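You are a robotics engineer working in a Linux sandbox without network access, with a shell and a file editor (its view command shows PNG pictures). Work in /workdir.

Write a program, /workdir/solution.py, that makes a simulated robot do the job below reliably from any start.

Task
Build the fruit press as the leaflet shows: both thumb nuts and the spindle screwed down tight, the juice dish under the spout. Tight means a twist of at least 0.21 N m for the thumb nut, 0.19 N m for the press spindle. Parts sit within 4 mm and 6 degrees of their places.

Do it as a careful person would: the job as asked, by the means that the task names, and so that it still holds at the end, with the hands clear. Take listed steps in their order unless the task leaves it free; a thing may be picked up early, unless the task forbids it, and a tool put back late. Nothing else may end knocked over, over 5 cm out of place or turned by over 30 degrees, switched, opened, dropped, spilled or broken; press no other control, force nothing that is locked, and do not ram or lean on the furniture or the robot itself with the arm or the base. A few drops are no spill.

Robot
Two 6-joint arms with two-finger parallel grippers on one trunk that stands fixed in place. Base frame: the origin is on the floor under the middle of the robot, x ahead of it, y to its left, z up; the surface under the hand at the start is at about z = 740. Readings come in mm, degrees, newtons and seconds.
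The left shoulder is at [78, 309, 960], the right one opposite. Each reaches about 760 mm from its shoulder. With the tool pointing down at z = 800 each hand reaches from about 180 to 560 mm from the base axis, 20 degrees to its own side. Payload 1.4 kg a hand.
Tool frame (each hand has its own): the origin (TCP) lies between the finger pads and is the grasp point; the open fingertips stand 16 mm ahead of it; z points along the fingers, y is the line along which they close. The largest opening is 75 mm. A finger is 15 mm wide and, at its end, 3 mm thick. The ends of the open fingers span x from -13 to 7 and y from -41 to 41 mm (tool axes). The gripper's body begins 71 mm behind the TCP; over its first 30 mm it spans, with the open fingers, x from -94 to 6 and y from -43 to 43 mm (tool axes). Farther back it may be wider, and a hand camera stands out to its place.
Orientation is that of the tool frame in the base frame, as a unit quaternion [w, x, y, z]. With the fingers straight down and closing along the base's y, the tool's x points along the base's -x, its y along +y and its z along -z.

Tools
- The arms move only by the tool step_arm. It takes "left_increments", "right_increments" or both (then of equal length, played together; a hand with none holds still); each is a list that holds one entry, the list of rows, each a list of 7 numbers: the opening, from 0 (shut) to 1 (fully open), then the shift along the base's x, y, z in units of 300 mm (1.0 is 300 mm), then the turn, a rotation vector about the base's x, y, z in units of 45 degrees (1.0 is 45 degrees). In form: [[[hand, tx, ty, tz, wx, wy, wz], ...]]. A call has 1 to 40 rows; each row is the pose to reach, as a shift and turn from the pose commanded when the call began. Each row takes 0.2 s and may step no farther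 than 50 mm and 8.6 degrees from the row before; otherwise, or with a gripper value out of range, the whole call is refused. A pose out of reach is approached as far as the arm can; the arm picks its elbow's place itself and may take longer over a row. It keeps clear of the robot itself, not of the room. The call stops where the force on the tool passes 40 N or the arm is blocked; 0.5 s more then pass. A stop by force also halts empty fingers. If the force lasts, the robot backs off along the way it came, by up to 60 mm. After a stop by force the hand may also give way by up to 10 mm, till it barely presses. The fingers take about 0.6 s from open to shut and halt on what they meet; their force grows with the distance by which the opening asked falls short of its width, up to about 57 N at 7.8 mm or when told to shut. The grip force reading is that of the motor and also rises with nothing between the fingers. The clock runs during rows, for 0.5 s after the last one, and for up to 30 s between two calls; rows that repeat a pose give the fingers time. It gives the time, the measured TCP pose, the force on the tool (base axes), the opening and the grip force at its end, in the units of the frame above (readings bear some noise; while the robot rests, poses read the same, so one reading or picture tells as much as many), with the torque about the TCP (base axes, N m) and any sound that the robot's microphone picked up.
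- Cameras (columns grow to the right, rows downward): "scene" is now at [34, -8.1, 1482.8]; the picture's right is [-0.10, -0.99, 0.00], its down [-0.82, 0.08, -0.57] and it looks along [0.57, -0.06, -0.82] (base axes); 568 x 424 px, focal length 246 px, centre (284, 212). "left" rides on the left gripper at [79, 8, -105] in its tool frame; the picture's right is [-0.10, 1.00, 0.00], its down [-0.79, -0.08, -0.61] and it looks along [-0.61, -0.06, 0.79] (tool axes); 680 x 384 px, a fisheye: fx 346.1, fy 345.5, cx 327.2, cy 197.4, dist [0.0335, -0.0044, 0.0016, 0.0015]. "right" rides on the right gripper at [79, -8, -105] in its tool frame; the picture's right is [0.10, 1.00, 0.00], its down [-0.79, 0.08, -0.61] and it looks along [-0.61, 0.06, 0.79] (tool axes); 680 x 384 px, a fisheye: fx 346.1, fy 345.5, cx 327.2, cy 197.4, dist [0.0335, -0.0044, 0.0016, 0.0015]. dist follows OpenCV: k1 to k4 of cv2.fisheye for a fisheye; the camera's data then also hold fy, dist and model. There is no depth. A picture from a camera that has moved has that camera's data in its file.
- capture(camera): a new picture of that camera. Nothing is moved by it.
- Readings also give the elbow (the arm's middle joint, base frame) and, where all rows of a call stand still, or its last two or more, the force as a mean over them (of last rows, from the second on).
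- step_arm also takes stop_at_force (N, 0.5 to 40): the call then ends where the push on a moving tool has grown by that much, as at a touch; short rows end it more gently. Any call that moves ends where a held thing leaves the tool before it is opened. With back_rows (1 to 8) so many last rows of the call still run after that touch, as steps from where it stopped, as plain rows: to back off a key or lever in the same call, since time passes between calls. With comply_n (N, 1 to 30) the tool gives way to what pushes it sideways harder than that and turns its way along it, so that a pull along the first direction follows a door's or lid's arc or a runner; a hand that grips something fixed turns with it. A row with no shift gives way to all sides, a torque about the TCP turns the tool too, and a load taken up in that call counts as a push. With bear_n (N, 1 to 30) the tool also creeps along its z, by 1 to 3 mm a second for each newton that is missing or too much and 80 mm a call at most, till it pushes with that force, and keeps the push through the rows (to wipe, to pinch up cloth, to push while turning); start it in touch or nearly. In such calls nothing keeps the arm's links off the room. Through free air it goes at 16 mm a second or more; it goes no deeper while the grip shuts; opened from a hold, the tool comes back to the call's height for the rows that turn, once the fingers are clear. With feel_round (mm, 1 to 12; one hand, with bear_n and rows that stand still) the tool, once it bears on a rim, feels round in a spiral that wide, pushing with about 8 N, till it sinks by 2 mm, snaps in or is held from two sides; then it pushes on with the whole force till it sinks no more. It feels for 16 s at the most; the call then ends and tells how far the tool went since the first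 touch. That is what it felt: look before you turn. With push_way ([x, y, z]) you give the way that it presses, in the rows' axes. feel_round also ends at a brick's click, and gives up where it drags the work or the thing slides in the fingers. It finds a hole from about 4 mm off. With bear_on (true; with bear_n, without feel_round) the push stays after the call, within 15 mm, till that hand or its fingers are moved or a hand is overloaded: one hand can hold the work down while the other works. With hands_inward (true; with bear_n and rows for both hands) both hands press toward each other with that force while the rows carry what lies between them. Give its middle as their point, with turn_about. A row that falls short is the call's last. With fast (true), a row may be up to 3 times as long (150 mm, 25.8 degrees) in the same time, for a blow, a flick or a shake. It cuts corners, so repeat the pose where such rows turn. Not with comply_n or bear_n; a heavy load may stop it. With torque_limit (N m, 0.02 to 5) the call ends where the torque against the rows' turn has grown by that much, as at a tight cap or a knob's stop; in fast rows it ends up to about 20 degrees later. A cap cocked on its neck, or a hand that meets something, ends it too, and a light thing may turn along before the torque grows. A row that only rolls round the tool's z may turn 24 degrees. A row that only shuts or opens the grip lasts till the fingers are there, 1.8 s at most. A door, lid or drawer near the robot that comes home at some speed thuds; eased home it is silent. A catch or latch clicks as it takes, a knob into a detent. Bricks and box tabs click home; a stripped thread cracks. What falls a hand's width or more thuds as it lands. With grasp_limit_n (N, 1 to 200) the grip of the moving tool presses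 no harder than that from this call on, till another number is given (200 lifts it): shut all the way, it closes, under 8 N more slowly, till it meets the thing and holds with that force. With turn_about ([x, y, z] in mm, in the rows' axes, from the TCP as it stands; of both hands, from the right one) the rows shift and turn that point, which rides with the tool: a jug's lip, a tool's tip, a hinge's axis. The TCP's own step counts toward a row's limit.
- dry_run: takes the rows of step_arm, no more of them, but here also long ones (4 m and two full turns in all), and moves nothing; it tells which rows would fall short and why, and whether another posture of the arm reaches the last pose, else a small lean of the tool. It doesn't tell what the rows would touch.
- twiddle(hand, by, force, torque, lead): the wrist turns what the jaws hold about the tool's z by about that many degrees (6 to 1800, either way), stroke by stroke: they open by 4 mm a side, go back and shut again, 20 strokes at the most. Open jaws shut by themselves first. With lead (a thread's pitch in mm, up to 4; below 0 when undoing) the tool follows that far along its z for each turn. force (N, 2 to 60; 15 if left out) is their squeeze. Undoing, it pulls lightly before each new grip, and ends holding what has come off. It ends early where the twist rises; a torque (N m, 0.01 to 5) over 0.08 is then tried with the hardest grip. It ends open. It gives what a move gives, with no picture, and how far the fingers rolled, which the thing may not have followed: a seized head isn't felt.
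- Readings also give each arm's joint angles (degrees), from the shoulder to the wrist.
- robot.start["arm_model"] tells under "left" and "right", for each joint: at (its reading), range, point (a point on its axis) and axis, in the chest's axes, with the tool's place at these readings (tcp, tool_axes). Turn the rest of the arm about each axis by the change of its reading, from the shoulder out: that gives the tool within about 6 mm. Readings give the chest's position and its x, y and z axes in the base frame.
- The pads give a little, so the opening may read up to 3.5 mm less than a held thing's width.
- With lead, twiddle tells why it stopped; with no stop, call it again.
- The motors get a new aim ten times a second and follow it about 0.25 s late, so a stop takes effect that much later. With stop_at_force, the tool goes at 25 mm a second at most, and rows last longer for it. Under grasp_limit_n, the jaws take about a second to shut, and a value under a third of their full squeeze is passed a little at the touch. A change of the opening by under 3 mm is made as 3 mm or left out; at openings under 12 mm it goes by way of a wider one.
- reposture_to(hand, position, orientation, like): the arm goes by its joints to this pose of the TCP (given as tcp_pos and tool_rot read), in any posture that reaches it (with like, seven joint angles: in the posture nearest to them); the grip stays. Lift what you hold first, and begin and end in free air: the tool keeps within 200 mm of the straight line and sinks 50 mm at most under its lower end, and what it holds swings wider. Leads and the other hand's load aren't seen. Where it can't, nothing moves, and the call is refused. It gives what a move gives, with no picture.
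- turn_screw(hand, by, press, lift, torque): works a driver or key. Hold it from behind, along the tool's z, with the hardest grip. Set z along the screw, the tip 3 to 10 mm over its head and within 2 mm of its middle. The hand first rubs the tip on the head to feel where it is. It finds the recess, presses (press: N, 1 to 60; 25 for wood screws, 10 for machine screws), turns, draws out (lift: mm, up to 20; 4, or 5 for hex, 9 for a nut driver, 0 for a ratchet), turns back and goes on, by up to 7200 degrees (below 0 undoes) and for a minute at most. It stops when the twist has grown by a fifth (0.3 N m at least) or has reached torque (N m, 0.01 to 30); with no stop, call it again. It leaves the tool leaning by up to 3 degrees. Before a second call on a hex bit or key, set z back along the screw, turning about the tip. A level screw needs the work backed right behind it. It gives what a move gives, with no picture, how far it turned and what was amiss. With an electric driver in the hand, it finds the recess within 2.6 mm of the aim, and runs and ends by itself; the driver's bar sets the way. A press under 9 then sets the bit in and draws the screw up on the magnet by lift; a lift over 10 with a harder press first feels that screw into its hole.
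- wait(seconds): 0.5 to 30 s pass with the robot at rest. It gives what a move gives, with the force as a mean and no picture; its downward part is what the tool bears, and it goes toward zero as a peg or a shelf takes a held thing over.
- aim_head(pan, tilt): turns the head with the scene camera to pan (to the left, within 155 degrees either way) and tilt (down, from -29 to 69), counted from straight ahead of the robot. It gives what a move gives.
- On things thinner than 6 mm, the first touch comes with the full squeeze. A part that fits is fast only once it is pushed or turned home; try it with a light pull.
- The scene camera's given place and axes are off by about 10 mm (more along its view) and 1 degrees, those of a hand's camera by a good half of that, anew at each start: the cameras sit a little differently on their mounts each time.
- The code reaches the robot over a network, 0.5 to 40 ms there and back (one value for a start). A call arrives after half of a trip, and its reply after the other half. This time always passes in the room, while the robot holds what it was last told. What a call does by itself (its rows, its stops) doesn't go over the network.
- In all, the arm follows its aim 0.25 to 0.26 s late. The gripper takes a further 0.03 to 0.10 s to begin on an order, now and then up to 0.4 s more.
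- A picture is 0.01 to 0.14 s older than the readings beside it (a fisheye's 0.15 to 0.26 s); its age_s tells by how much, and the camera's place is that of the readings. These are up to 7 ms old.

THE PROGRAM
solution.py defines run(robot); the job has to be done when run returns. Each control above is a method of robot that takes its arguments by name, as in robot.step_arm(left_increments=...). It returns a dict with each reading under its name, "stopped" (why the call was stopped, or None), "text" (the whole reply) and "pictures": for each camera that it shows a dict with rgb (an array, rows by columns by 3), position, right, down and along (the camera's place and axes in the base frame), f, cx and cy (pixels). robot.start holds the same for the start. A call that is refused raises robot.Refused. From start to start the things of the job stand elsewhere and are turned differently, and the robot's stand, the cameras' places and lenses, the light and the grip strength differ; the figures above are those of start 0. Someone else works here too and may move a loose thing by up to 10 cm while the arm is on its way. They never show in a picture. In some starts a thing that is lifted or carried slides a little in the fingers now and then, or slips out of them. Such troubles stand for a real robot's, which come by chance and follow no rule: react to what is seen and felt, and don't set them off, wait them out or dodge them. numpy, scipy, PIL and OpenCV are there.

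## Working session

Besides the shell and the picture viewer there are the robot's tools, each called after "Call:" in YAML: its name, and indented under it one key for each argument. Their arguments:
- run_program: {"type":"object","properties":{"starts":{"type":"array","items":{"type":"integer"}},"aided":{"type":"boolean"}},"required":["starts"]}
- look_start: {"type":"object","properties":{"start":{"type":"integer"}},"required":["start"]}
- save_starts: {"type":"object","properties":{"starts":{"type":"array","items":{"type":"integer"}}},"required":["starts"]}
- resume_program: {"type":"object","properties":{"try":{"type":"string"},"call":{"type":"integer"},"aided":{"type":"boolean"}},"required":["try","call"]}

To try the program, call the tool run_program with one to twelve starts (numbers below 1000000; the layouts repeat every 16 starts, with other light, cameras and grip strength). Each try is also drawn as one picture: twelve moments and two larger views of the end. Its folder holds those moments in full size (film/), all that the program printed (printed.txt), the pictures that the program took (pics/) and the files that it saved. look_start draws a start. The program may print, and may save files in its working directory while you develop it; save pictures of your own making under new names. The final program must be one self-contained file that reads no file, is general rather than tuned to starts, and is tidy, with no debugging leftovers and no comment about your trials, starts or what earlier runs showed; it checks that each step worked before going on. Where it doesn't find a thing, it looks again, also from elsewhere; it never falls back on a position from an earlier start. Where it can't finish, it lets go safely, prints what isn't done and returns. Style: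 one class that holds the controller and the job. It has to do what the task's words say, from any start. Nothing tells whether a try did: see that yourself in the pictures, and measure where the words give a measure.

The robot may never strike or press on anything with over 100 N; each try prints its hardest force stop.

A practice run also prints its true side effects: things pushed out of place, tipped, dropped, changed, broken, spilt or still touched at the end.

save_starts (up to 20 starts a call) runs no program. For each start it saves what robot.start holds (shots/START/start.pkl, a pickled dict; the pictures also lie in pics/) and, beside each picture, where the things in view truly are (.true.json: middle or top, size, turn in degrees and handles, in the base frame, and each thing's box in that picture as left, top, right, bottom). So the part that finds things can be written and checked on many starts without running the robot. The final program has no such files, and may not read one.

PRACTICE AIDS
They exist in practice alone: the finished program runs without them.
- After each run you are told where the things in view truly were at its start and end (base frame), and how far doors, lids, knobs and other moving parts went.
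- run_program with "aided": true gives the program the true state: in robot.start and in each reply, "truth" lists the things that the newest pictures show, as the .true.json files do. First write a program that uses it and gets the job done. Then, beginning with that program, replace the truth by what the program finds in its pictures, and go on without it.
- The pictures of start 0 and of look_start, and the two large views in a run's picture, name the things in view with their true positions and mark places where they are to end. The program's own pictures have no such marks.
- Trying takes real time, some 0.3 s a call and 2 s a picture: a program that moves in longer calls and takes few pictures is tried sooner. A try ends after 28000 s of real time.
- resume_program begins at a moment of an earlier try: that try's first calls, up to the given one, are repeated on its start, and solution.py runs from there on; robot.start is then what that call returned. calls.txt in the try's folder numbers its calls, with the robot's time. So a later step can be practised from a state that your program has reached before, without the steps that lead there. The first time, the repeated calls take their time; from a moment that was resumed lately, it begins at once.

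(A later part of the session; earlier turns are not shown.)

```bash
cd /workdir && ls -la . src dev tools && wc -l src/*.py
```

```text
.:
total 96
drwxr-xr-x 10 agent agent  4096 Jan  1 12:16 .
drwxr-xr-x 22 root  root   4096 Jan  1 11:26 ..
drwxr-xr-x  2 agent agent  4096 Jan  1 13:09 dev
drwxr-xr-x  2 agent agent  4096 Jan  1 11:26 pics
drwxr-xr-x 20 agent agent  4096 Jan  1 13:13 runs
drwxr-xr-x 18 agent agent  4096 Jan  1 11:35 shots
-rw-r--r--  1 agent agent 52559 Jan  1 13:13 solution.py
drwxr-xr-x  2 agent agent  4096 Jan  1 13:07 src
drwxr-xr-x  3 agent agent  4096 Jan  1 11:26 start0
drwxr-xr-x  2 agent agent  4096 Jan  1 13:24 tools
drwxr-xr-x  2 agent agent  4096 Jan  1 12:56 view

dev:
total 24
drwxr-xr-x  2 agent agent 4096 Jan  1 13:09 .
drwxr-xr-x 10 agent agent 4096 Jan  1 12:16 ..
-rw-r--r--  1 agent agent 1988 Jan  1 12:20 collect.py
-rw-r--r--  1 agent agent 1041 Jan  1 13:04 fine.py
-rw-r--r--  1 agent agent  637 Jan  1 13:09 handpics.py
-rw-r--r--  1 agent agent 3709 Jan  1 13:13 st1.py

src:
total 76
drwxr-xr-x  2 agent agent  4096 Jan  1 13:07 .
drwxr-xr-x 10 agent agent  4096 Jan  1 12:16 ..
-rw-r--r--  1 agent agent  2637 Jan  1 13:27 a_geom.py
-rw-r--r--  1 agent agent  4079 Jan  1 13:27 b_arm.py
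-rw-r--r--  1 agent agent 16816 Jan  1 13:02 c_vision.py
-rw-r--r--  1 agent agent  6611 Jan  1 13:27 d_parts.py
-rw-r--r--  1 agent agent 16927 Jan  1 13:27 e_robot.py
-rw-r--r--  1 agent agent  8438 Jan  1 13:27 f_hands.py

tools:
total 104
drwxr-xr-x  2 agent agent 4096 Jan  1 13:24 .
drwxr-xr-x 10 agent agent 4096 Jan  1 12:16 ..
-rw-r--r--  1 agent agent 3135 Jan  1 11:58 ba.py
-rw-r--r--  1 agent agent 2144 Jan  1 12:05 ba2.py
-rw-r--r--  1 agent agent 3932 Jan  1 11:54 base0.py
-rw-r--r--  1 agent agent  886 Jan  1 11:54 cam.py
-rw-r--r--  1 agent agent  576 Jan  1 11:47 crop.py
-rw-r--r--  1 agent agent 3344 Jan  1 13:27 devlib.py
-rw-r--r--  1 agent agent 1798 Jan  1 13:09 dv.py
-rw-r--r--  1 agent agent 1018 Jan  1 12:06 fm.py
-rw-r--r--  1 agent agent  729 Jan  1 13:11 handview.py
-rw-r--r--  1 agent agent  740 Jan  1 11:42 kin0.py
-rw-r--r--  1 agent agent 1043 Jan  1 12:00 kin1.py
-rw-r--r--  1 agent agent 2031 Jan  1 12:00 kin2.py
-rw-r--r--  1 agent agent 2177 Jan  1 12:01 kin3.py
-rw-r--r--  1 agent agent 5377 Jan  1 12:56 kin4.py
-rw-r--r--  1 agent agent  631 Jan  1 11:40 lay.py
-rw-r--r--  1 agent agent  832 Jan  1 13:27 mk.py
-rw-r--r--  1 agent agent  713 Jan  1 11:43 mont.py
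-rw-r--r--  1 agent agent 2837 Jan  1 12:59 parts_fit.py
-rw-r--r--  1 agent agent 2186 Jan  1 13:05 parts_fit2.py
-rw-r--r--  1 agent agent 2472 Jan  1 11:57 pm.py
-rw-r--r--  1 agent agent  829 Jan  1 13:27 sv.py
-rw-r--r--  1 agent agent  377 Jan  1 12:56 t.py
-rw-r--r--  1 agent agent  697 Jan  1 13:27 world.py
   94 src/a_geom.py
   87 src/b_arm.py
  349 src/c_vision.py
  117 src/d_parts.py
  327 src/e_robot.py
  143 src/f_hands.py
 1117 total
```

```bash
cd /workdir && cat src/a_geom.py src/b_arm.py
```

```text
import itertools
import time
from types import SimpleNamespace

import cv2
import numpy as np
from scipy.spatial import ConvexHull
from scipy.spatial.distance import cdist
from scipy.spatial.transform import Rotation

# ---------------------------------------------------------------------------
# Poses: 4 x 4 matrices, lengths in mm, angles in degrees
# ---------------------------------------------------------------------------
UP = np.array([0.0, 0.0, 1.0])


def unit(v):
    v = np.asarray(v, float)
    return v / (np.linalg.norm(v, axis=-1, keepdims=True) + 1e-12)


def pose(point=(0, 0, 0), axes=None):
    result = np.eye(4)
    result[:3, 3] = point
    if axes is not None:
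        result[:3, :3] = axes
    return result


def shift(x=0.0, y=0.0, z=0.0):
    return pose((x, y, z))


def spin(axis, degrees):
    """A turn about the x (0), y (1) or z (2) axis."""
    c, s = np.cos(np.radians(degrees)), np.sin(np.radians(degrees))
    i, j = (axis + 1) % 3, (axis + 2) % 3
    result = np.eye(4)
    result[i, i], result[i, j], result[j, i], result[j, j] = c, -s, s, c
    return result


def inverse(t):
    return pose(-t[:3, :3].T @ t[:3, 3], t[:3, :3].T)


def apply(t, points):
    return np.asarray(points, float) @ t[:3, :3].T + t[:3, 3]


def nudge(t, step):
    """Shift t by step[:3] and turn it about its own origin by step[3:] (base axes)."""
    turn = cv2.Rodrigues(np.radians(np.asarray(step[3:], float)))[0]
    return pose(t[:3, 3] + step[:3], turn @ t[:3, :3])


def offset(a, b):
    """The step with which nudge takes a to b."""
    turn = Rotation.from_matrix(b[:3, :3] @ a[:3, :3].T).as_rotvec(degrees=True)
    return np.concatenate([b[:3, 3] - a[:3, 3], turn])


def lever(arm):
    """Turns a step about one point into the same motion about a point arm away."""
    result = np.eye(6)
    result[:3, 3:] = np.radians(np.cross(np.eye(3), arm)).T
    return result


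def wrap(degrees):
    return (degrees + 180.0) % 360.0 - 180.0


def bearing(v):
    return float(np.degrees(np.arctan2(v[1], v[0])))


def flat(degrees):
    return np.array([np.cos(np.radians(degrees)), np.sin(np.radians(degrees)), 0.0])


def lean(t):
    """The angle between a pose's z axis and the vertical."""
    return float(np.degrees(np.arccos(np.clip(t[2, 2], -1, 1))))


def tool(point, heading, tilt):
    """Fingers closing level, leaning by tilt from straight down towards heading."""
    return pose(point) @ spin(2, heading) @ spin(1, 180 - tilt)


def pinch(point, heading, tilt):
    """As tool, but with the middle of the pads' last centimetre at point."""
    return tool(point, heading, tilt) @ shift(z=-8)
# ---------------------------------------------------------------------------
# The arms: kinematics, and their bulk as balls (x, y, z, radius)
# ---------------------------------------------------------------------------
JOINT_LOW = np.array([-148.0, -88.0, 2.0, -88.0, 2.0, -118.0])
JOINT_HIGH = np.array([173.0, 118.0, 155.0, 88.0, 178.0, 118.0])
JOINT_PLAY = np.array([0.13, 0.0, 0.0, 0.0, 0.06, 0.06])
FLANGE = shift(166.3, 0, -44) @ spin(1, 90)
WIDEST = 75.0


def links(side, q):
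    """The poses of the forearm, of the wrist and of the tool; side is 1 for the left arm."""
    upper = shift(60, 300 * side, 960) @ spin(2, -side * q[0]) @ shift(20) @ spin(1, q[1])
    fore = upper @ shift(z=264) @ spin(1, q[2] - 90)
    wrist = fore @ shift(245, 0, 60) @ spin(1, q[3])
    hand = wrist @ shift(74) @ spin(2, side * (q[4] - 90)) @ spin(0, -side * q[5])
    return fore, wrist, hand @ FLANGE


def forward(side, q):
    return links(side, q)[2]


def joints_for(side, t):
    """The joint angles that put the tool at t, or None where the arm is too short."""
    wrist = apply(t, (-44, 0, -166.3)) - (60, 300 * side, 960)
    swing = bearing(wrist)
    axes = (spin(2, -swing) @ t)[:3, :3]
    yaw, pitch = np.arcsin(np.clip(axes[1, 2], -1, 1)), np.arctan2(-axes[2, 2], axes[0, 2])
    x = np.hypot(wrist[0], wrist[1]) - 20 - 74 * np.cos(pitch)
    z = wrist[2] + 74 * np.sin(pitch)
    bend = (264 ** 2 + x * x + z * z - 245 ** 2 - 60 ** 2) / (2 * 264 * np.hypot(x, z))
    if abs(bend) > 1:
        return None
    upper = np.arctan2(x, z) - np.arccos(bend)
    fore = np.arctan2(60, 245) - np.arctan2(z - 264 * np.cos(upper), x - 264 * np.sin(upper))
    upper, fore, pitch, yaw = np.degrees([upper, fore, pitch, yaw])
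    across = axes[:, 1] @ (spin(1, pitch) @ spin(2, yaw))[:3, :3]
    return np.array([-side * swing, upper, 90 + fore - upper, pitch - fore, 90 + side * yaw,
                     -side * bearing(across[1:])])


def sag(q):
    """How far the hand's weight bends the wrist joints away from their readings."""
    pitch, yaw = np.radians([q[1] + q[2] + q[3] - 90, q[4] - 90])
    return np.array([0, 0, 0, 0.6 * np.cos(pitch), -0.58 * np.sin(pitch) * np.sin(yaw), 0])


def slack(q):
    """How many degrees a posture is from the nearest limit or from a stretched elbow."""
    if q is None:
        return -np.inf
    return min((q - JOINT_LOW).min(), (JOINT_HIGH - q).min(), (q[2] - 18) / 2)


def string(a, b, count):
    return np.linspace(a, b, count)


FINGER_BALLS = np.vstack([
    string((7 - r, r, z, r), (back + r, r, z, r), count)
    for z, r, back, count in ((14, 2.0, -6, 3), (9, 2.4, -11, 4), (3, 2.9, -17, 4), (-4, 3.5, -23, 5),
                              (-12, 4.5, -31, 5), (-22, 6.5, -41, 5), (-34, 9, -53, 5),
                              (-48, 12, -72, 5), (-62, 13, -92, 5))])
CAMERA_CUBE = apply(shift(87.5, 8.5, -120.5) @ spin(1, -37.5), list(itertools.product((-5.5, 5.5), repeat=3)))
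BODY_BALLS = np.vstack([string((x, -33, -76, 13), (x, 33, -76, 13), 4) for x in (-85, -65, -44, -23, -3)]
                       + [string((-44, 0, -108, 32), (-44, 0, -176, 34), 4), [(-84, 0, -98, 20)],
                          string((-8, 1, -124, 7), (72, 7.5, -121, 7), 9), np.insert(CAMERA_CUBE, 3, 7.5, axis=1)])
WRIST_BALLS = np.array([(0, 0, 0, 45), (40, 0, 10, 42), (74, 0, 68, 42)])
FOREARM_BALLS = string((0, 0, 20, 50), (205, 0, 60, 40), 5)


def moved_balls(balls, t):
    return np.column_stack([apply(t, balls[:, :3]), balls[:, 3]])


def arm_balls(side, q, opening):
    """The balls of the gripper, then those of the wrist and the forearm, then the upper arm's."""
    fore, wrist, hand = links(side, q)
    finger = FINGER_BALLS + (0, opening / 2, 0, 0)
    gripper = np.vstack([finger, finger * (1, -1, 1, 1), BODY_BALLS * (1, side, 1, 1)])
    return (moved_balls(gripper, hand), np.vstack([moved_balls(WRIST_BALLS, wrist), moved_balls(FOREARM_BALLS, fore)]),
            string((65, 300 * side, 940, 60), (*fore[:3, 3], 50), 6))


def apart(a, b):
    return (cdist(a[:, :3], b[:, :3]) - a[:, 3:] - b[:, 3]).min()
```

```bash
cd /workdir && cat src/c_vision.py src/d_parts.py
```

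```text
# ---------------------------------------------------------------------------
# Shapes: edge samples for matching, convex solids for hiding and for clearance
# ---------------------------------------------------------------------------
ANY, GREEN, BRIGHT, ORANGE, YELLOW, DARK, GREY, WOOD = range(8)
CUES = np.array([[0, 0, 0], [-1.6, 1.6, 0], [.33, .34, .33], [1.2, .2, -1.1], [.3, .7, -1.1],
                 [-.33, -.34, -.33], [-1.5, 0, 1.9], [1.6, -1.9, 0]], np.float32)


def samples(points, tangents, inward, face_a, face_b, cue, crease):
    """Rows of point, tangent, side where the cue is high, two face normals, cue, crease."""
    count = len(points)
    parts = [np.broadcast_to(p, (count, 3)) for p in (points, tangents, inward, face_a, face_b)]
    return np.hstack(parts + [np.full((count, 1), cue), np.full((count, 1), crease)])


def line(a, b, inward, face_a, face_b, cue, crease=1, gap=5.0):
    a, b = np.asarray(a, float), np.asarray(b, float)
    count = max(1, int(round(np.linalg.norm(b - a) / gap)))
    along = (np.arange(count)[:, None] + 0.5) / count
    return samples(a + along * (b - a), unit(b - a), inward, face_a, face_b, cue, crease)


def circle(centre, radius, cue, count=24, face=UP, inside=True):
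    """A level circle on a face, with the cue high inside or outside it."""
    out = np.array([flat(360 * (k + 0.5) / count) for k in range(count)])
    return shape([samples(centre + radius * out, np.cross(UP, out), -out if inside else out, face, face, cue, 1)])


def shape(edges=(), solids=()):
    return SimpleNamespace(edges=np.vstack([np.zeros((0, 17)), *edges]), solids=list(solids))


def solid(corners, cue=ANY):
    planes = np.unique(ConvexHull(corners).equations.round(6), axis=0)
    return planes, cue


def join(*shapes):
    return shape([s.edges for s in shapes], [x for s in shapes for x in s.solids])


def placed(thing, t):
    edges = thing.edges.copy()
    edges[:, :15] = (edges[:, :15].reshape(-1, 3) @ t[:3, :3].T).reshape(-1, 15)
    edges[:, :3] += t[:3, 3]
    return shape([edges], [(planes @ inverse(t), cue) for planes, cue in thing.solids])


def prism(outline, low, high, cue, top_cue=None, gap=5.0, taper=1.0):
    """An upright convex prism; with top_cue the near edges of its top count as well."""
    outline = np.asarray(outline, float)
    foot = np.column_stack([outline * taper, np.full(len(outline), float(low))])
    head = np.column_stack([outline, np.full(len(outline), float(high))])
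    walls = unit(np.cross(np.roll(head, -1, 0) - head, head - foot))
    edges = []
    for k, wall in enumerate(walls):
        if cue is not None:
            edges += [line(head[k], head[k + 1 - len(head)], -wall - UP, wall, UP, cue, 0, gap),
                      line(foot[k], foot[k + 1 - len(foot)], UP - wall, wall, -UP, cue, 0, gap),
                      line(foot[k], head[k], -wall - walls[k - 1], wall, walls[k - 1], cue, 0, gap)]
        if top_cue is not None:
            edges.append(line(head[k], head[k + 1 - len(head)], -wall, wall, UP, top_cue, 1, gap))
    return shape(edges, [solid(np.vstack([foot, head]), ANY if cue is None else cue)])


def rectangle(x0, x1, y0, y1):
    return np.array([(x0, y0), (x1, y0), (x1, y1), (x0, y1)], float)


def outline_of(corners, height):
    """The two ends of each side of a level polygon, and the way inward from it."""
    corners = np.column_stack([corners, np.full(len(corners), float(height))])
    return [(a, b, unit(np.cross(UP, b - a))) for a, b in zip(corners, np.roll(corners, -1, 0))]


def box(x0, x1, y0, y1, low, high, cue, **options):
    return prism(rectangle(x0, x1, y0, y1), low, high, cue, **options)


def polygon(radius, sides):
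    return radius * np.array([flat(360 * (k + 0.5) / sides)[:2] for k in range(sides)])


def cylinder(radius, low, high, cue, at=(0, 0), sides=24, **options):
    outline = polygon(radius * 2 / (1 + np.cos(np.pi / sides)), sides)
    return placed(prism(outline, low, high, cue, **options), shift(*at))


def stacked(solids):
    planes = np.vstack([p for p, _ in solids]).astype(np.float32)
    return planes, np.cumsum([0] + [len(p) for p, _ in solids[:-1]])


def crossings(solids, eye, points, grow):
    """Where the rays from eye (0) to points (1) enter and leave each solid."""
    planes, starts = stacked(solids)
    slope = (points - eye).astype(np.float32) @ planes[:, :3].T
    slope[np.abs(slope) < 1e-6] = 1e-6
    at = (grow - planes[:, :3] @ eye - planes[:, 3]).astype(np.float32) / slope
    enter = np.maximum.reduceat(np.where(slope < 0, at, -np.inf), starts, axis=1)
    leave = np.minimum.reduceat(np.where(slope > 0, at, np.inf), starts, axis=1)
    return enter, leave


def hidden(solids, balls, eye, points):
    """Which points the solids or the balls hide from the eye."""
    way, centres = points - eye, balls[:, :3] - eye
    length = np.linalg.norm(way, axis=1, keepdims=True)
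    along = way / length @ centres.T
    nearest = np.clip(along, 0, length)
    squares = (centres ** 2).sum(axis=1) - 2 * along * nearest + nearest ** 2
    result = (squares < (balls[:, 3] + 1.0) ** 2).any(axis=1)
    if solids and len(points):
        enter, leave = crossings(solids, eye, points, 1.0)
        result |= ((enter < leave) & (enter < 1) & (leave > 0)).any(axis=1)
    return result


def gaps(stack, balls):
    """The distance of each ball from the nearest of the stacked solids."""
    planes, starts = stack
    heights = balls[:, :3].astype(np.float32) @ planes[:, :3].T + planes[:, 3]
    return np.maximum.reduceat(heights, starts, axis=1).min(axis=1) - balls[:, 3]


# ---------------------------------------------------------------------------
# Pictures: projection and the fitting of shapes to edges
# ---------------------------------------------------------------------------
def make_view(picture, place):
    rgb = np.asarray(picture["rgb"], np.float32)
    lens = [picture["f"], picture.get("fy", picture["f"]), picture["cx"], picture["cy"]]
    return SimpleNamespace(rgb=rgb, soft=cv2.GaussianBlur(rgb, (0, 0), 0.7), place=place,
                           lens=np.array(lens, float), dist=picture.get("dist"), slopes={},
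                           cover=np.zeros((0, 4)))


def project(view, points):
    local = (points - view.place[:3, 3]) @ view.place[:3, :3]
    if view.dist is None:
        scale = 1 / np.maximum(local[..., 2], 1e-3)
    else:
        radius = np.hypot(local[..., 0], local[..., 1]) + 1e-9
        angle = np.arctan2(radius, local[..., 2])
        scale = angle * np.polyval([*view.dist[::-1], 1], np.minimum(angle, 1.4) ** 2) / radius
    return local[..., :2] * scale[..., None] * view.lens[:2] + view.lens[2:]


def rays(view, pixels):
    plane = (np.asarray(pixels, float) - view.lens[2:]) / view.lens[:2]
    radius = np.linalg.norm(plane, axis=-1, keepdims=True) + 1e-9
    angle = np.arctan(radius)
    if view.dist is not None:
        for _ in range(5):
            angle = radius / np.polyval([*view.dist[::-1], 1], angle ** 2)
    local = np.concatenate([plane / radius * np.sin(angle), np.cos(angle)], axis=-1)
    return local @ view.place[:3, :3].T


def on_level(view, pixels, height):
    """The points at that height which the pixels show."""
    way, eye = rays(view, pixels), view.place[:3, 3]
    return eye + way * (height - eye[2]) / np.minimum(way[..., 2:], -0.02)


def in_picture(view, pixels, margin=4):
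    size = np.array(view.rgb.shape[1::-1])
    return ((pixels > margin) & (pixels < size - 1 - margin)).all(axis=-1)


def pick(image, pixels):
    grid = np.asarray(pixels, np.float32).reshape(len(pixels), -1, 2)
    values = cv2.remap(image, grid, None, cv2.INTER_LINEAR, borderMode=cv2.BORDER_REPLICATE)
    return values.reshape(*pixels.shape[:-1], *image.shape[2:])


def visible_edges(view, thing, t, others=()):
    """Indices of the edge samples of a thing at pose t that the view shows."""
    eye = apply(inverse(t), view.place[:3, 3])
    edges = thing.edges
    towards = unit(eye - edges[:, :3])
    front_a = (towards * edges[:, 9:12]).sum(1) > 0
    front_b = (towards * edges[:, 12:15]).sum(1) > 0
    index = np.flatnonzero(np.where(edges[:, 16] > 0, front_a & front_b, front_a ^ front_b))
    index = index[np.abs((towards[index] * edges[index, 3:6]).sum(1)) < 0.97]
    index = index[in_picture(view, project(view, apply(t, edges[index, :3])))]
    if thing.solids and len(index):
        inward = edges[index, 6:9]
        inward = unit(inward - towards[index] * (inward * towards[index]).sum(1, keepdims=True))
        near = edges[index, :3] + towards[index] * 2.5 - inward * 0.8 * (edges[index, 16:] == 0)
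        enter, leave = crossings(thing.solids, eye, near, -0.4)
        hit, cues = enter < leave, np.array([cue for _, cue in thing.solids])
        alike = (cues == edges[index, 15:16]) & (cues != ANY) & (edges[index, 16:] == 0)
        index = index[~(hit & ((enter < 1) | alike)).any(axis=1)]
    points = apply(t, edges[index, :3] + towards[index] * 3)
    return index[~hidden(others, view.cover, view.place[:3, 3], points)]


def edge_frames(view, edges, t):
    """Pixels of edge samples, and their normals pointing to where the cue is high."""
    here = project(view, apply(t, edges[:, :3]))
    along = unit(project(view, apply(t, edges[:, :3] + 0.2 * edges[:, 3:6])) - here)
    across = along[:, ::-1] * [1, -1]
    inward = project(view, apply(t, edges[:, :3] + 0.2 * edges[:, 6:9])) - here
    return here, across * np.where((across * inward).sum(1) < 0, -1, 1)[:, None]


def contrast(slope, level, cues):
    """How strongly colour slopes answer their cues; 0.5 is a clear edge."""
    cues = cues.astype(int)
    value = np.einsum("nkc,nc->nk", slope, CUES[cues])
    value = np.where((cues == ANY)[:, None], np.sqrt((slope ** 2).mean(axis=2)) * 0.8, value)
    value = np.maximum(value, 0) / (level + 25.0)
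    return value / (value + 0.03)


def edge_peaks(view, pixels, normals, cues, reach):
    """Offsets and strengths of the edges that cross each normal."""
    steps = np.arange(-reach - 2, reach + 3, dtype=np.float32)
    grid = pixels[:, None] + steps[:, None] * normals[:, None]
    beside = normals[:, None, ::-1] * [1.3, -1.3]
    profile = sum(pick(view.soft, grid + k * beside) for k in (-1, 0, 1)) / 3
    level = profile.mean(axis=(1, 2))[:, None]
    strength = contrast((profile[:, 2:] - profile[:, :-2]) / 2, level, cues)
    raw = strength / (1 - strength)
    left, middle, right = raw[:, :-2], raw[:, 1:-1], raw[:, 2:]
    peak = (middle > left) & (middle >= right) & (strength[:, 1:-1] > 0.2)
    fine = 0.5 * (left - right) / np.minimum(left + right - 2 * middle, -1e-9)
    return steps[2:-2] + np.where(peak, fine, 0), np.where(peak, strength[:, 1:-1], 0)


def pixel_rates(view, points, origin):
    """Pixel motion of points for each of the six entries of a step about origin."""
    here = project(view, points)
    rates = np.stack([(project(view, points + 0.05 * e) - here) / 0.05 for e in np.eye(3)], axis=2)
    turning = np.radians(np.cross(np.eye(3)[None], (points - origin)[:, None]))
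    return np.concatenate([rates, np.einsum("nij,nkj->nik", rates, turning)], axis=2)


def match_edges(view, thing, t, others, reach):
    index = visible_edges(view, thing, t, others)
    if len(index) < 3:
        return None
    edges = thing.edges[index]
    pixels, normals = edge_frames(view, edges, t)
    places, strengths = edge_peaks(view, pixels, normals, edges[:, 15], reach)
    rates = np.einsum("ni,nij->nj", normals, pixel_rates(view, apply(t, edges[:, :3]), t[:3, 3]))
    return SimpleNamespace(view=view, index=index, pixels=pixels, normals=normals, places=places,
                           strengths=strengths, rates=rates)


def nearest_peaks(match, expected, width):
    miss = match.places - expected[:, None]
    merit = match.strengths ** 2 / (1 + (miss / width) ** 2) ** 2
    best = np.arange(len(miss)), merit.argmax(axis=1)
    return miss[best], merit[best], match.strengths[best]


def fit(views, thing, start, spread, others=(), reach=6, prior=None):
    """Move a thing's pose until its edges lie on those in the views.

    spread is the covariance of the pose around prior (start, if left out). The result has
    the pose, its covariance, and the share and the count of edge samples that were found.
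    """
    prior = start if prior is None else prior
    stiffness = np.linalg.inv(spread)
    t, result = start, SimpleNamespace(pose=start, spread=spread, share=0.0, count=0, matches=[])
    for widths in ((reach * .7, reach * .5, reach * .35, reach * .25), (2, 1.5, 1.2, 1), (1, .9, .9)):
        matches = [match_edges(v, thing, t, others, int(np.ceil(widths[0] / .7)) + 1) for v in views]
        matches = [m for m in matches if m]
        if not matches:
            break
        step, pull = np.zeros(6), offset(t, prior)
        for width in widths:
            normal, push, found = stiffness.copy(), stiffness @ (pull - step), []
            for m in matches:
                miss, merit, strength = nearest_peaks(m, m.rates @ step, max(width, 0.9))
                weight = merit * 3 / (1 + len(miss) / 60)
                normal += m.rates.T @ (m.rates * weight[:, None])
                push += m.rates.T @ (miss * weight)
                found.append((np.abs(miss) < 1.2) & (strength > 0.3))
            step += np.linalg.solve(normal, push)
        t, found = nudge(t, step), np.concatenate(found)
        result = SimpleNamespace(pose=t, spread=np.linalg.inv(normal), share=found.mean(),
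                                 count=int(found.sum()), matches=matches)
    return result


def gradients(view, blur):
    """Colour slopes along columns and rows, and the brightness, after blurring."""
    if blur not in view.slopes:
        smooth = cv2.GaussianBlur(view.rgb, (0, 0), blur)
        view.slopes[blur] = (*(cv2.Sobel(smooth, -1, 1 - k, k) * blur / 6.5 for k in (0, 1)),
                             cv2.blur(view.rgb.mean(axis=2), (11, 11)))
    return view.slopes[blur]


def search(view, thing, start, steps, others=(), gap=1.7, most=160):
    """How well the thing's edges are found after each of the steps from start, gap pixels apart."""
    index = visible_edges(view, thing, start, others)
    if len(index) < 6:
        return np.zeros(len(steps))
    edges = thing.edges[index[np.linspace(0, len(index) - 1, min(most, len(index))).astype(int)]]
    _, normals = edge_frames(view, edges, start)
    arms = edges[:, :3] @ start[:3, :3].T
    turns = Rotation.from_rotvec(steps[:, 3:], degrees=True).as_matrix()
    grid = project(view, ((arms @ turns.transpose(0, 2, 1)).transpose(1, 0, 2) + start[:3, 3] + steps[:, :3]))
    across, down, level = gradients(view, max(1.3, round(0.45 * gap)))
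    slope = pick(across, grid) * normals[:, :1, None] + pick(down, grid) * normals[:, 1:, None]
    merit = contrast(slope, pick(level, grid), edges[:, 15])
    return np.where(in_picture(view, grid, 1), merit, 0.15).mean(axis=0)


def locate(views, thing, start, spread, others=(), tries=3):
    """As fit, but first search the whole range that spread allows, from coarse to fine."""
    best, centre, scope = None, start, spread
    for _ in range(3):
        match = next(filter(None, (match_edges(v, thing, centre, others, 1) for v in views)), None)
        if match is None:
            return best or fit(views, thing, start, spread, others)
        root = np.linalg.cholesky(scope)
        _, sizes, ways = np.linalg.svd(match.rates @ root / np.sqrt(len(match.rates)), full_matrices=False)
        gap = 1.7
        while np.prod(2 * np.floor(2.8 * sizes / gap) + 1) > 12000:
            gap *= 1.1
        ticks = [np.arange(-n, n + 1) * gap / max(s, 1e-6) for s, n in zip(sizes, np.floor(2.8 * sizes / gap))]
        draws = np.array(list(itertools.product(*ticks)))
        draws = draws[np.linalg.norm(draws, axis=1) < 3.2]
        steps = draws @ ways @ root.T
        merit = np.mean([search(v, thing, centre, steps, others, gap) for v in views], axis=0)
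        merit -= 0.002 * (draws ** 2).sum(axis=1)
        for _ in range(tries * (1 + (gap > 2.5))):
            if merit.max() > -1:
                top = merit.argmax()
                result = fit(views, thing, nudge(centre, steps[top]), spread, others, 3 + gap, start)
                best = result if best is None or result.share > best.share else best
                merit[np.linalg.norm((draws - draws[top]) * sizes, axis=1) < 1.8 * gap] = -2
        if gap < 2.2:
            break
        root = root @ ways.T * np.minimum(1, 0.55 * gap / np.maximum(sizes, 1e-6))
        centre, scope = best.pose, root @ root.T
    return best


def given_place(picture):
    axes = np.column_stack([picture["right"], picture["down"], picture["along"]])
    return pose(picture["position"], Rotation.from_matrix(axes).as_matrix())


# ---------------------------------------------------------------------------
# The things. The press has its origin in the middle of the slotted block's top, with x
# pointing away from the spout; every other part has it in the middle of its underside.
# ---------------------------------------------------------------------------
BLOCK_HEIGHT = 813.0
TABLE, BOARD = -73.0, -57.8
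POST_Y, SHOULDER, STUD_TOP = 105.0, 91.8, 119.7
SLOT_RADIUS, SLOT_DEPTH = 50.0, 13.5
TRAY_FLOOR, POCKET_DEPTH = 5.0, 17.0
KNOB_LOW, KNOB_HIGH = 68.0, 84.0


def finger_shape(opening):
    edges, face = [], unit((0.5, 0, -1))
    for side in (-1, 1):
        for a, b, inward, gap in (((-55, 2.8, -40), (-14.3, 0.1, 5), (0, 1, 0), 3),
                                  ((6.9, 3.0, 15.8), (6.9, 7.8, -11.2), (0, -1, 0), 2.3),
                                  ((6.9, 7.8, -11.2), (7, 21.6, -45), (0, -1, 0), 3),
                                  ((6.9, 0.1, 15.8), (6.9, 2.2, 15.8), (0, 0, -1), 0.7)):
            a, b = (np.add([a, b], (0, opening / 2, 0)) * (1, side, 1))
            edges.append(line(a, b, np.multiply(inward, (1, side, 1)), face, face, DARK, 1, gap))
    return shape(edges)


def press_shape():
    slot = [line((59.25, -16, 0), (59.25, 16, 0), (-1, 0, 0), UP, UP, BRIGHT, 1, 6.4)]
    for a, b, inward in outline_of(rectangle(45.31, 54.65, -11.49, 11.49), 0):
        slot += [line(a - 0.77 * UP, b - 0.77 * UP, inward, inward + UP, UP, DARK, 1, 5.5),
                 line(a - 0.77 * inward, b - 0.77 * inward, inward, -inward - UP, UP, DARK, 1, 5.5)]
    gutter = circle(-5.5 * UP, 67.9, DARK, 60)
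    gutter.edges = gutter.edges[np.r_[0:28, 32:60]]
    board = rectangle(-144.55, 72.97, -123.6, 123.6)
    parts = [placed(shape(slot), spin(2, 36 * k)) for k in range(10)]
    parts += [gutter, cylinder(71.44, -18.36, -5.5, GREEN, sides=48, gap=20),
              prism(polygon(62.3, 10), -5.5, -0.8, None), cylinder(39.05, BOARD, -18.36, GREEN, gap=7),
              box(-10.7, 10.7, -117, 117, BOARD, -45, GREEN, gap=6.3),
              box(-87.36, -65, -8.6, 8.6, -19.4, -9.56, GREEN, gap=9), prism(board, TABLE, BOARD, None),
              shape([line(a, b, inward, -inward, UP, WOOD, 0, 15) for a, b, inward in outline_of(board, BOARD)])]
    for y in (-POST_Y, POST_Y):
        parts += [cylinder(6.8, -45, SHOULDER, ANY, (0, y), sides=16, gap=8),
                  cylinder(3.5, SHOULDER, STUD_TOP, ANY, (0, y), sides=12)]
    return join(*parts)


def stave_shape(sunk=0):
    return box(-4.3, 4.3, -11.15, 11.15, sunk, 84.6, ORANGE, gap=3.5, top_cue=BRIGHT)


def tray_shape():
    edges, walls = [], []
    for a, b, inward in outline_of(rectangle(-153, 153, -139, 139), 11):
        c, d = a + 18 * unit(b - a), b - 18 * unit(b - a)
        edges += [line(c, d, inward, -inward, UP, GREY, 0, 14),
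                  line(c + 3 * inward, d + 3 * inward, -inward, UP, UP, BRIGHT, 1, 14)]
        walls.append(solid([p + w * inward - h * UP for p in (a, b) for w in (0, 3.5) for h in (0, 11)]))
    return join(shape(edges, walls), box(-153, 153, -139, 139, 0, TRAY_FLOOR - 0.1, None))


def hoop_shape():
    sector = [r * flat(turn)[:2] for r, turn in ((48.5, -10), (63.4, -10), (63.4, 10), (48.5, 10))]
    return join(circle(15 * UP, 60.7, GREY, 48), circle(15 * UP, 48.9, GREY, 48, inside=False),
                *(placed(prism(sector, 0, 14, None), spin(2, turn)) for turn in range(0, 360, 20)))


def plate_shape():
    return join(circle(10 * UP, 43.2, ORANGE, 48), cylinder(43.5, 0, 9.5, None),
                cylinder(14.4, 10, 86, ANY, sides=16, gap=6), circle(89 * UP, 14.3, GREY, 24),
                cylinder(14.3, 86, 88.5, None, sides=16))


def beam_shape():
    parts = [box(-10.1, 10.1, -POST_Y, POST_Y, 0.5, 15.5, GREEN, gap=6)]
    for y, boss, hole in ((-POST_Y, 13.9, 4.25), (0, 17.9, 6.3), (POST_Y, 13.9, 4.25)):
        parts += [cylinder(boss, 0.5, 15.5, GREEN, (0, y), sides=16, gap=7), circle((0, y, 15.6), hole, DARK, 14)]
    return join(*parts)


def spindle_shape():
    lobes = [26 * flat(turn + aside)[:2] for turn in range(0, 360, 60) for aside in (-4, 4)]
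    return join(prism(lobes, KNOB_LOW, KNOB_HIGH, DARK, gap=4), cylinder(5.8, 0, KNOB_LOW, GREY, sides=12, gap=4))


def pinches(width, points, tilts, heading=0):
    """Grips as tool poses in a part's frame, each with the width that the fingers meet."""
    return [(pinch(apply(spin(2, heading), point), heading, tilt), width) for point in points for tilt in tilts]


def kind(name, model, grips=(), turns=(np.eye(4),), spare=20, squeeze=35):
    """turns leave the part looking the same; spare is how much wider than it the fingers open."""
    return SimpleNamespace(name=name, shape=model, grips=grips, turns=turns, spare=spare, squeeze=squeeze)


ROUND = [spin(2, turn) for turn in range(0, 360, 12)]
HALVES = [np.eye(4), spin(2, 180)]
POCKETS = [shift(x, y, TRAY_FLOOR) for x in (53, 118) for y in range(-100, 101, 50)]
PRESS = press_shape()
SURROUNDINGS = join(box(0, 1200, -900, 900, -200, TABLE, None), box(-300, 165, -700, 700, -200, 85, None))
TRAY = kind("tray", tray_shape())
RACK = kind("tray of staves", join(TRAY.shape, *(placed(box(-8, 8, -15, 15, 0, POCKET_DEPTH - 1, None), pocket)
                                                 for pocket in POCKETS)))
LEAFLET = kind("leaflet", box(0, 175, -200, 200, 0, 280, None))
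STAVE = kind("stave", stave_shape(),
             pinches(23, [(0, 0, 82), (0, 0, 85), (-3, 0, 85)], range(0, 91, 10))
             + pinches(9, [(0, 0, 82), (0, 0, 85)], range(-20, 91, 10), 90),
             HALVES + [shift(z=85) @ spin(0, 180) @ half for half in HALVES], spare=14)
HOOP = kind("hoop", hoop_shape(), pinches(13.5, [(0, 55.7, 15.5)], range(0, 51, 10))
            + pinches(13.5, [(0, -55.7, 15.5)], range(0, 51, 10)), ROUND)
PLATE = kind("pressing plate", plate_shape(), pinches(29, [(0, 0, 83)], range(10, 71, 10)), ROUND)
BEAM = kind("cross beam", beam_shape(), [grip for heading in range(70, 111, 10)
                                         for grip in pinches(36, [(0, 0, 13)], range(0, 51, 10), heading)],
            HALVES, squeeze=200)
NUT = kind("thumb nut", join(cylinder(14.9, 5.7, 18, YELLOW, gap=4), circle(18 * UP, 4.05, DARK, 12),
                             cylinder(8, 0, 5.7, None)), pinches(30, [(0, 0, 14.5)], range(0, 56, 5)), ROUND, spare=16)
SPINDLE = kind("spindle", spindle_shape())
DISH = kind("juice dish", join(cylinder(27.9, 1, 32.5, BRIGHT, taper=0.9, gap=7),
                               circle(32.5 * UP, 24.5, BRIGHT, inside=False)),
            pinches(55, [(0, 0, 24)], range(10, 61, 10)), ROUND, squeeze=20)
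```

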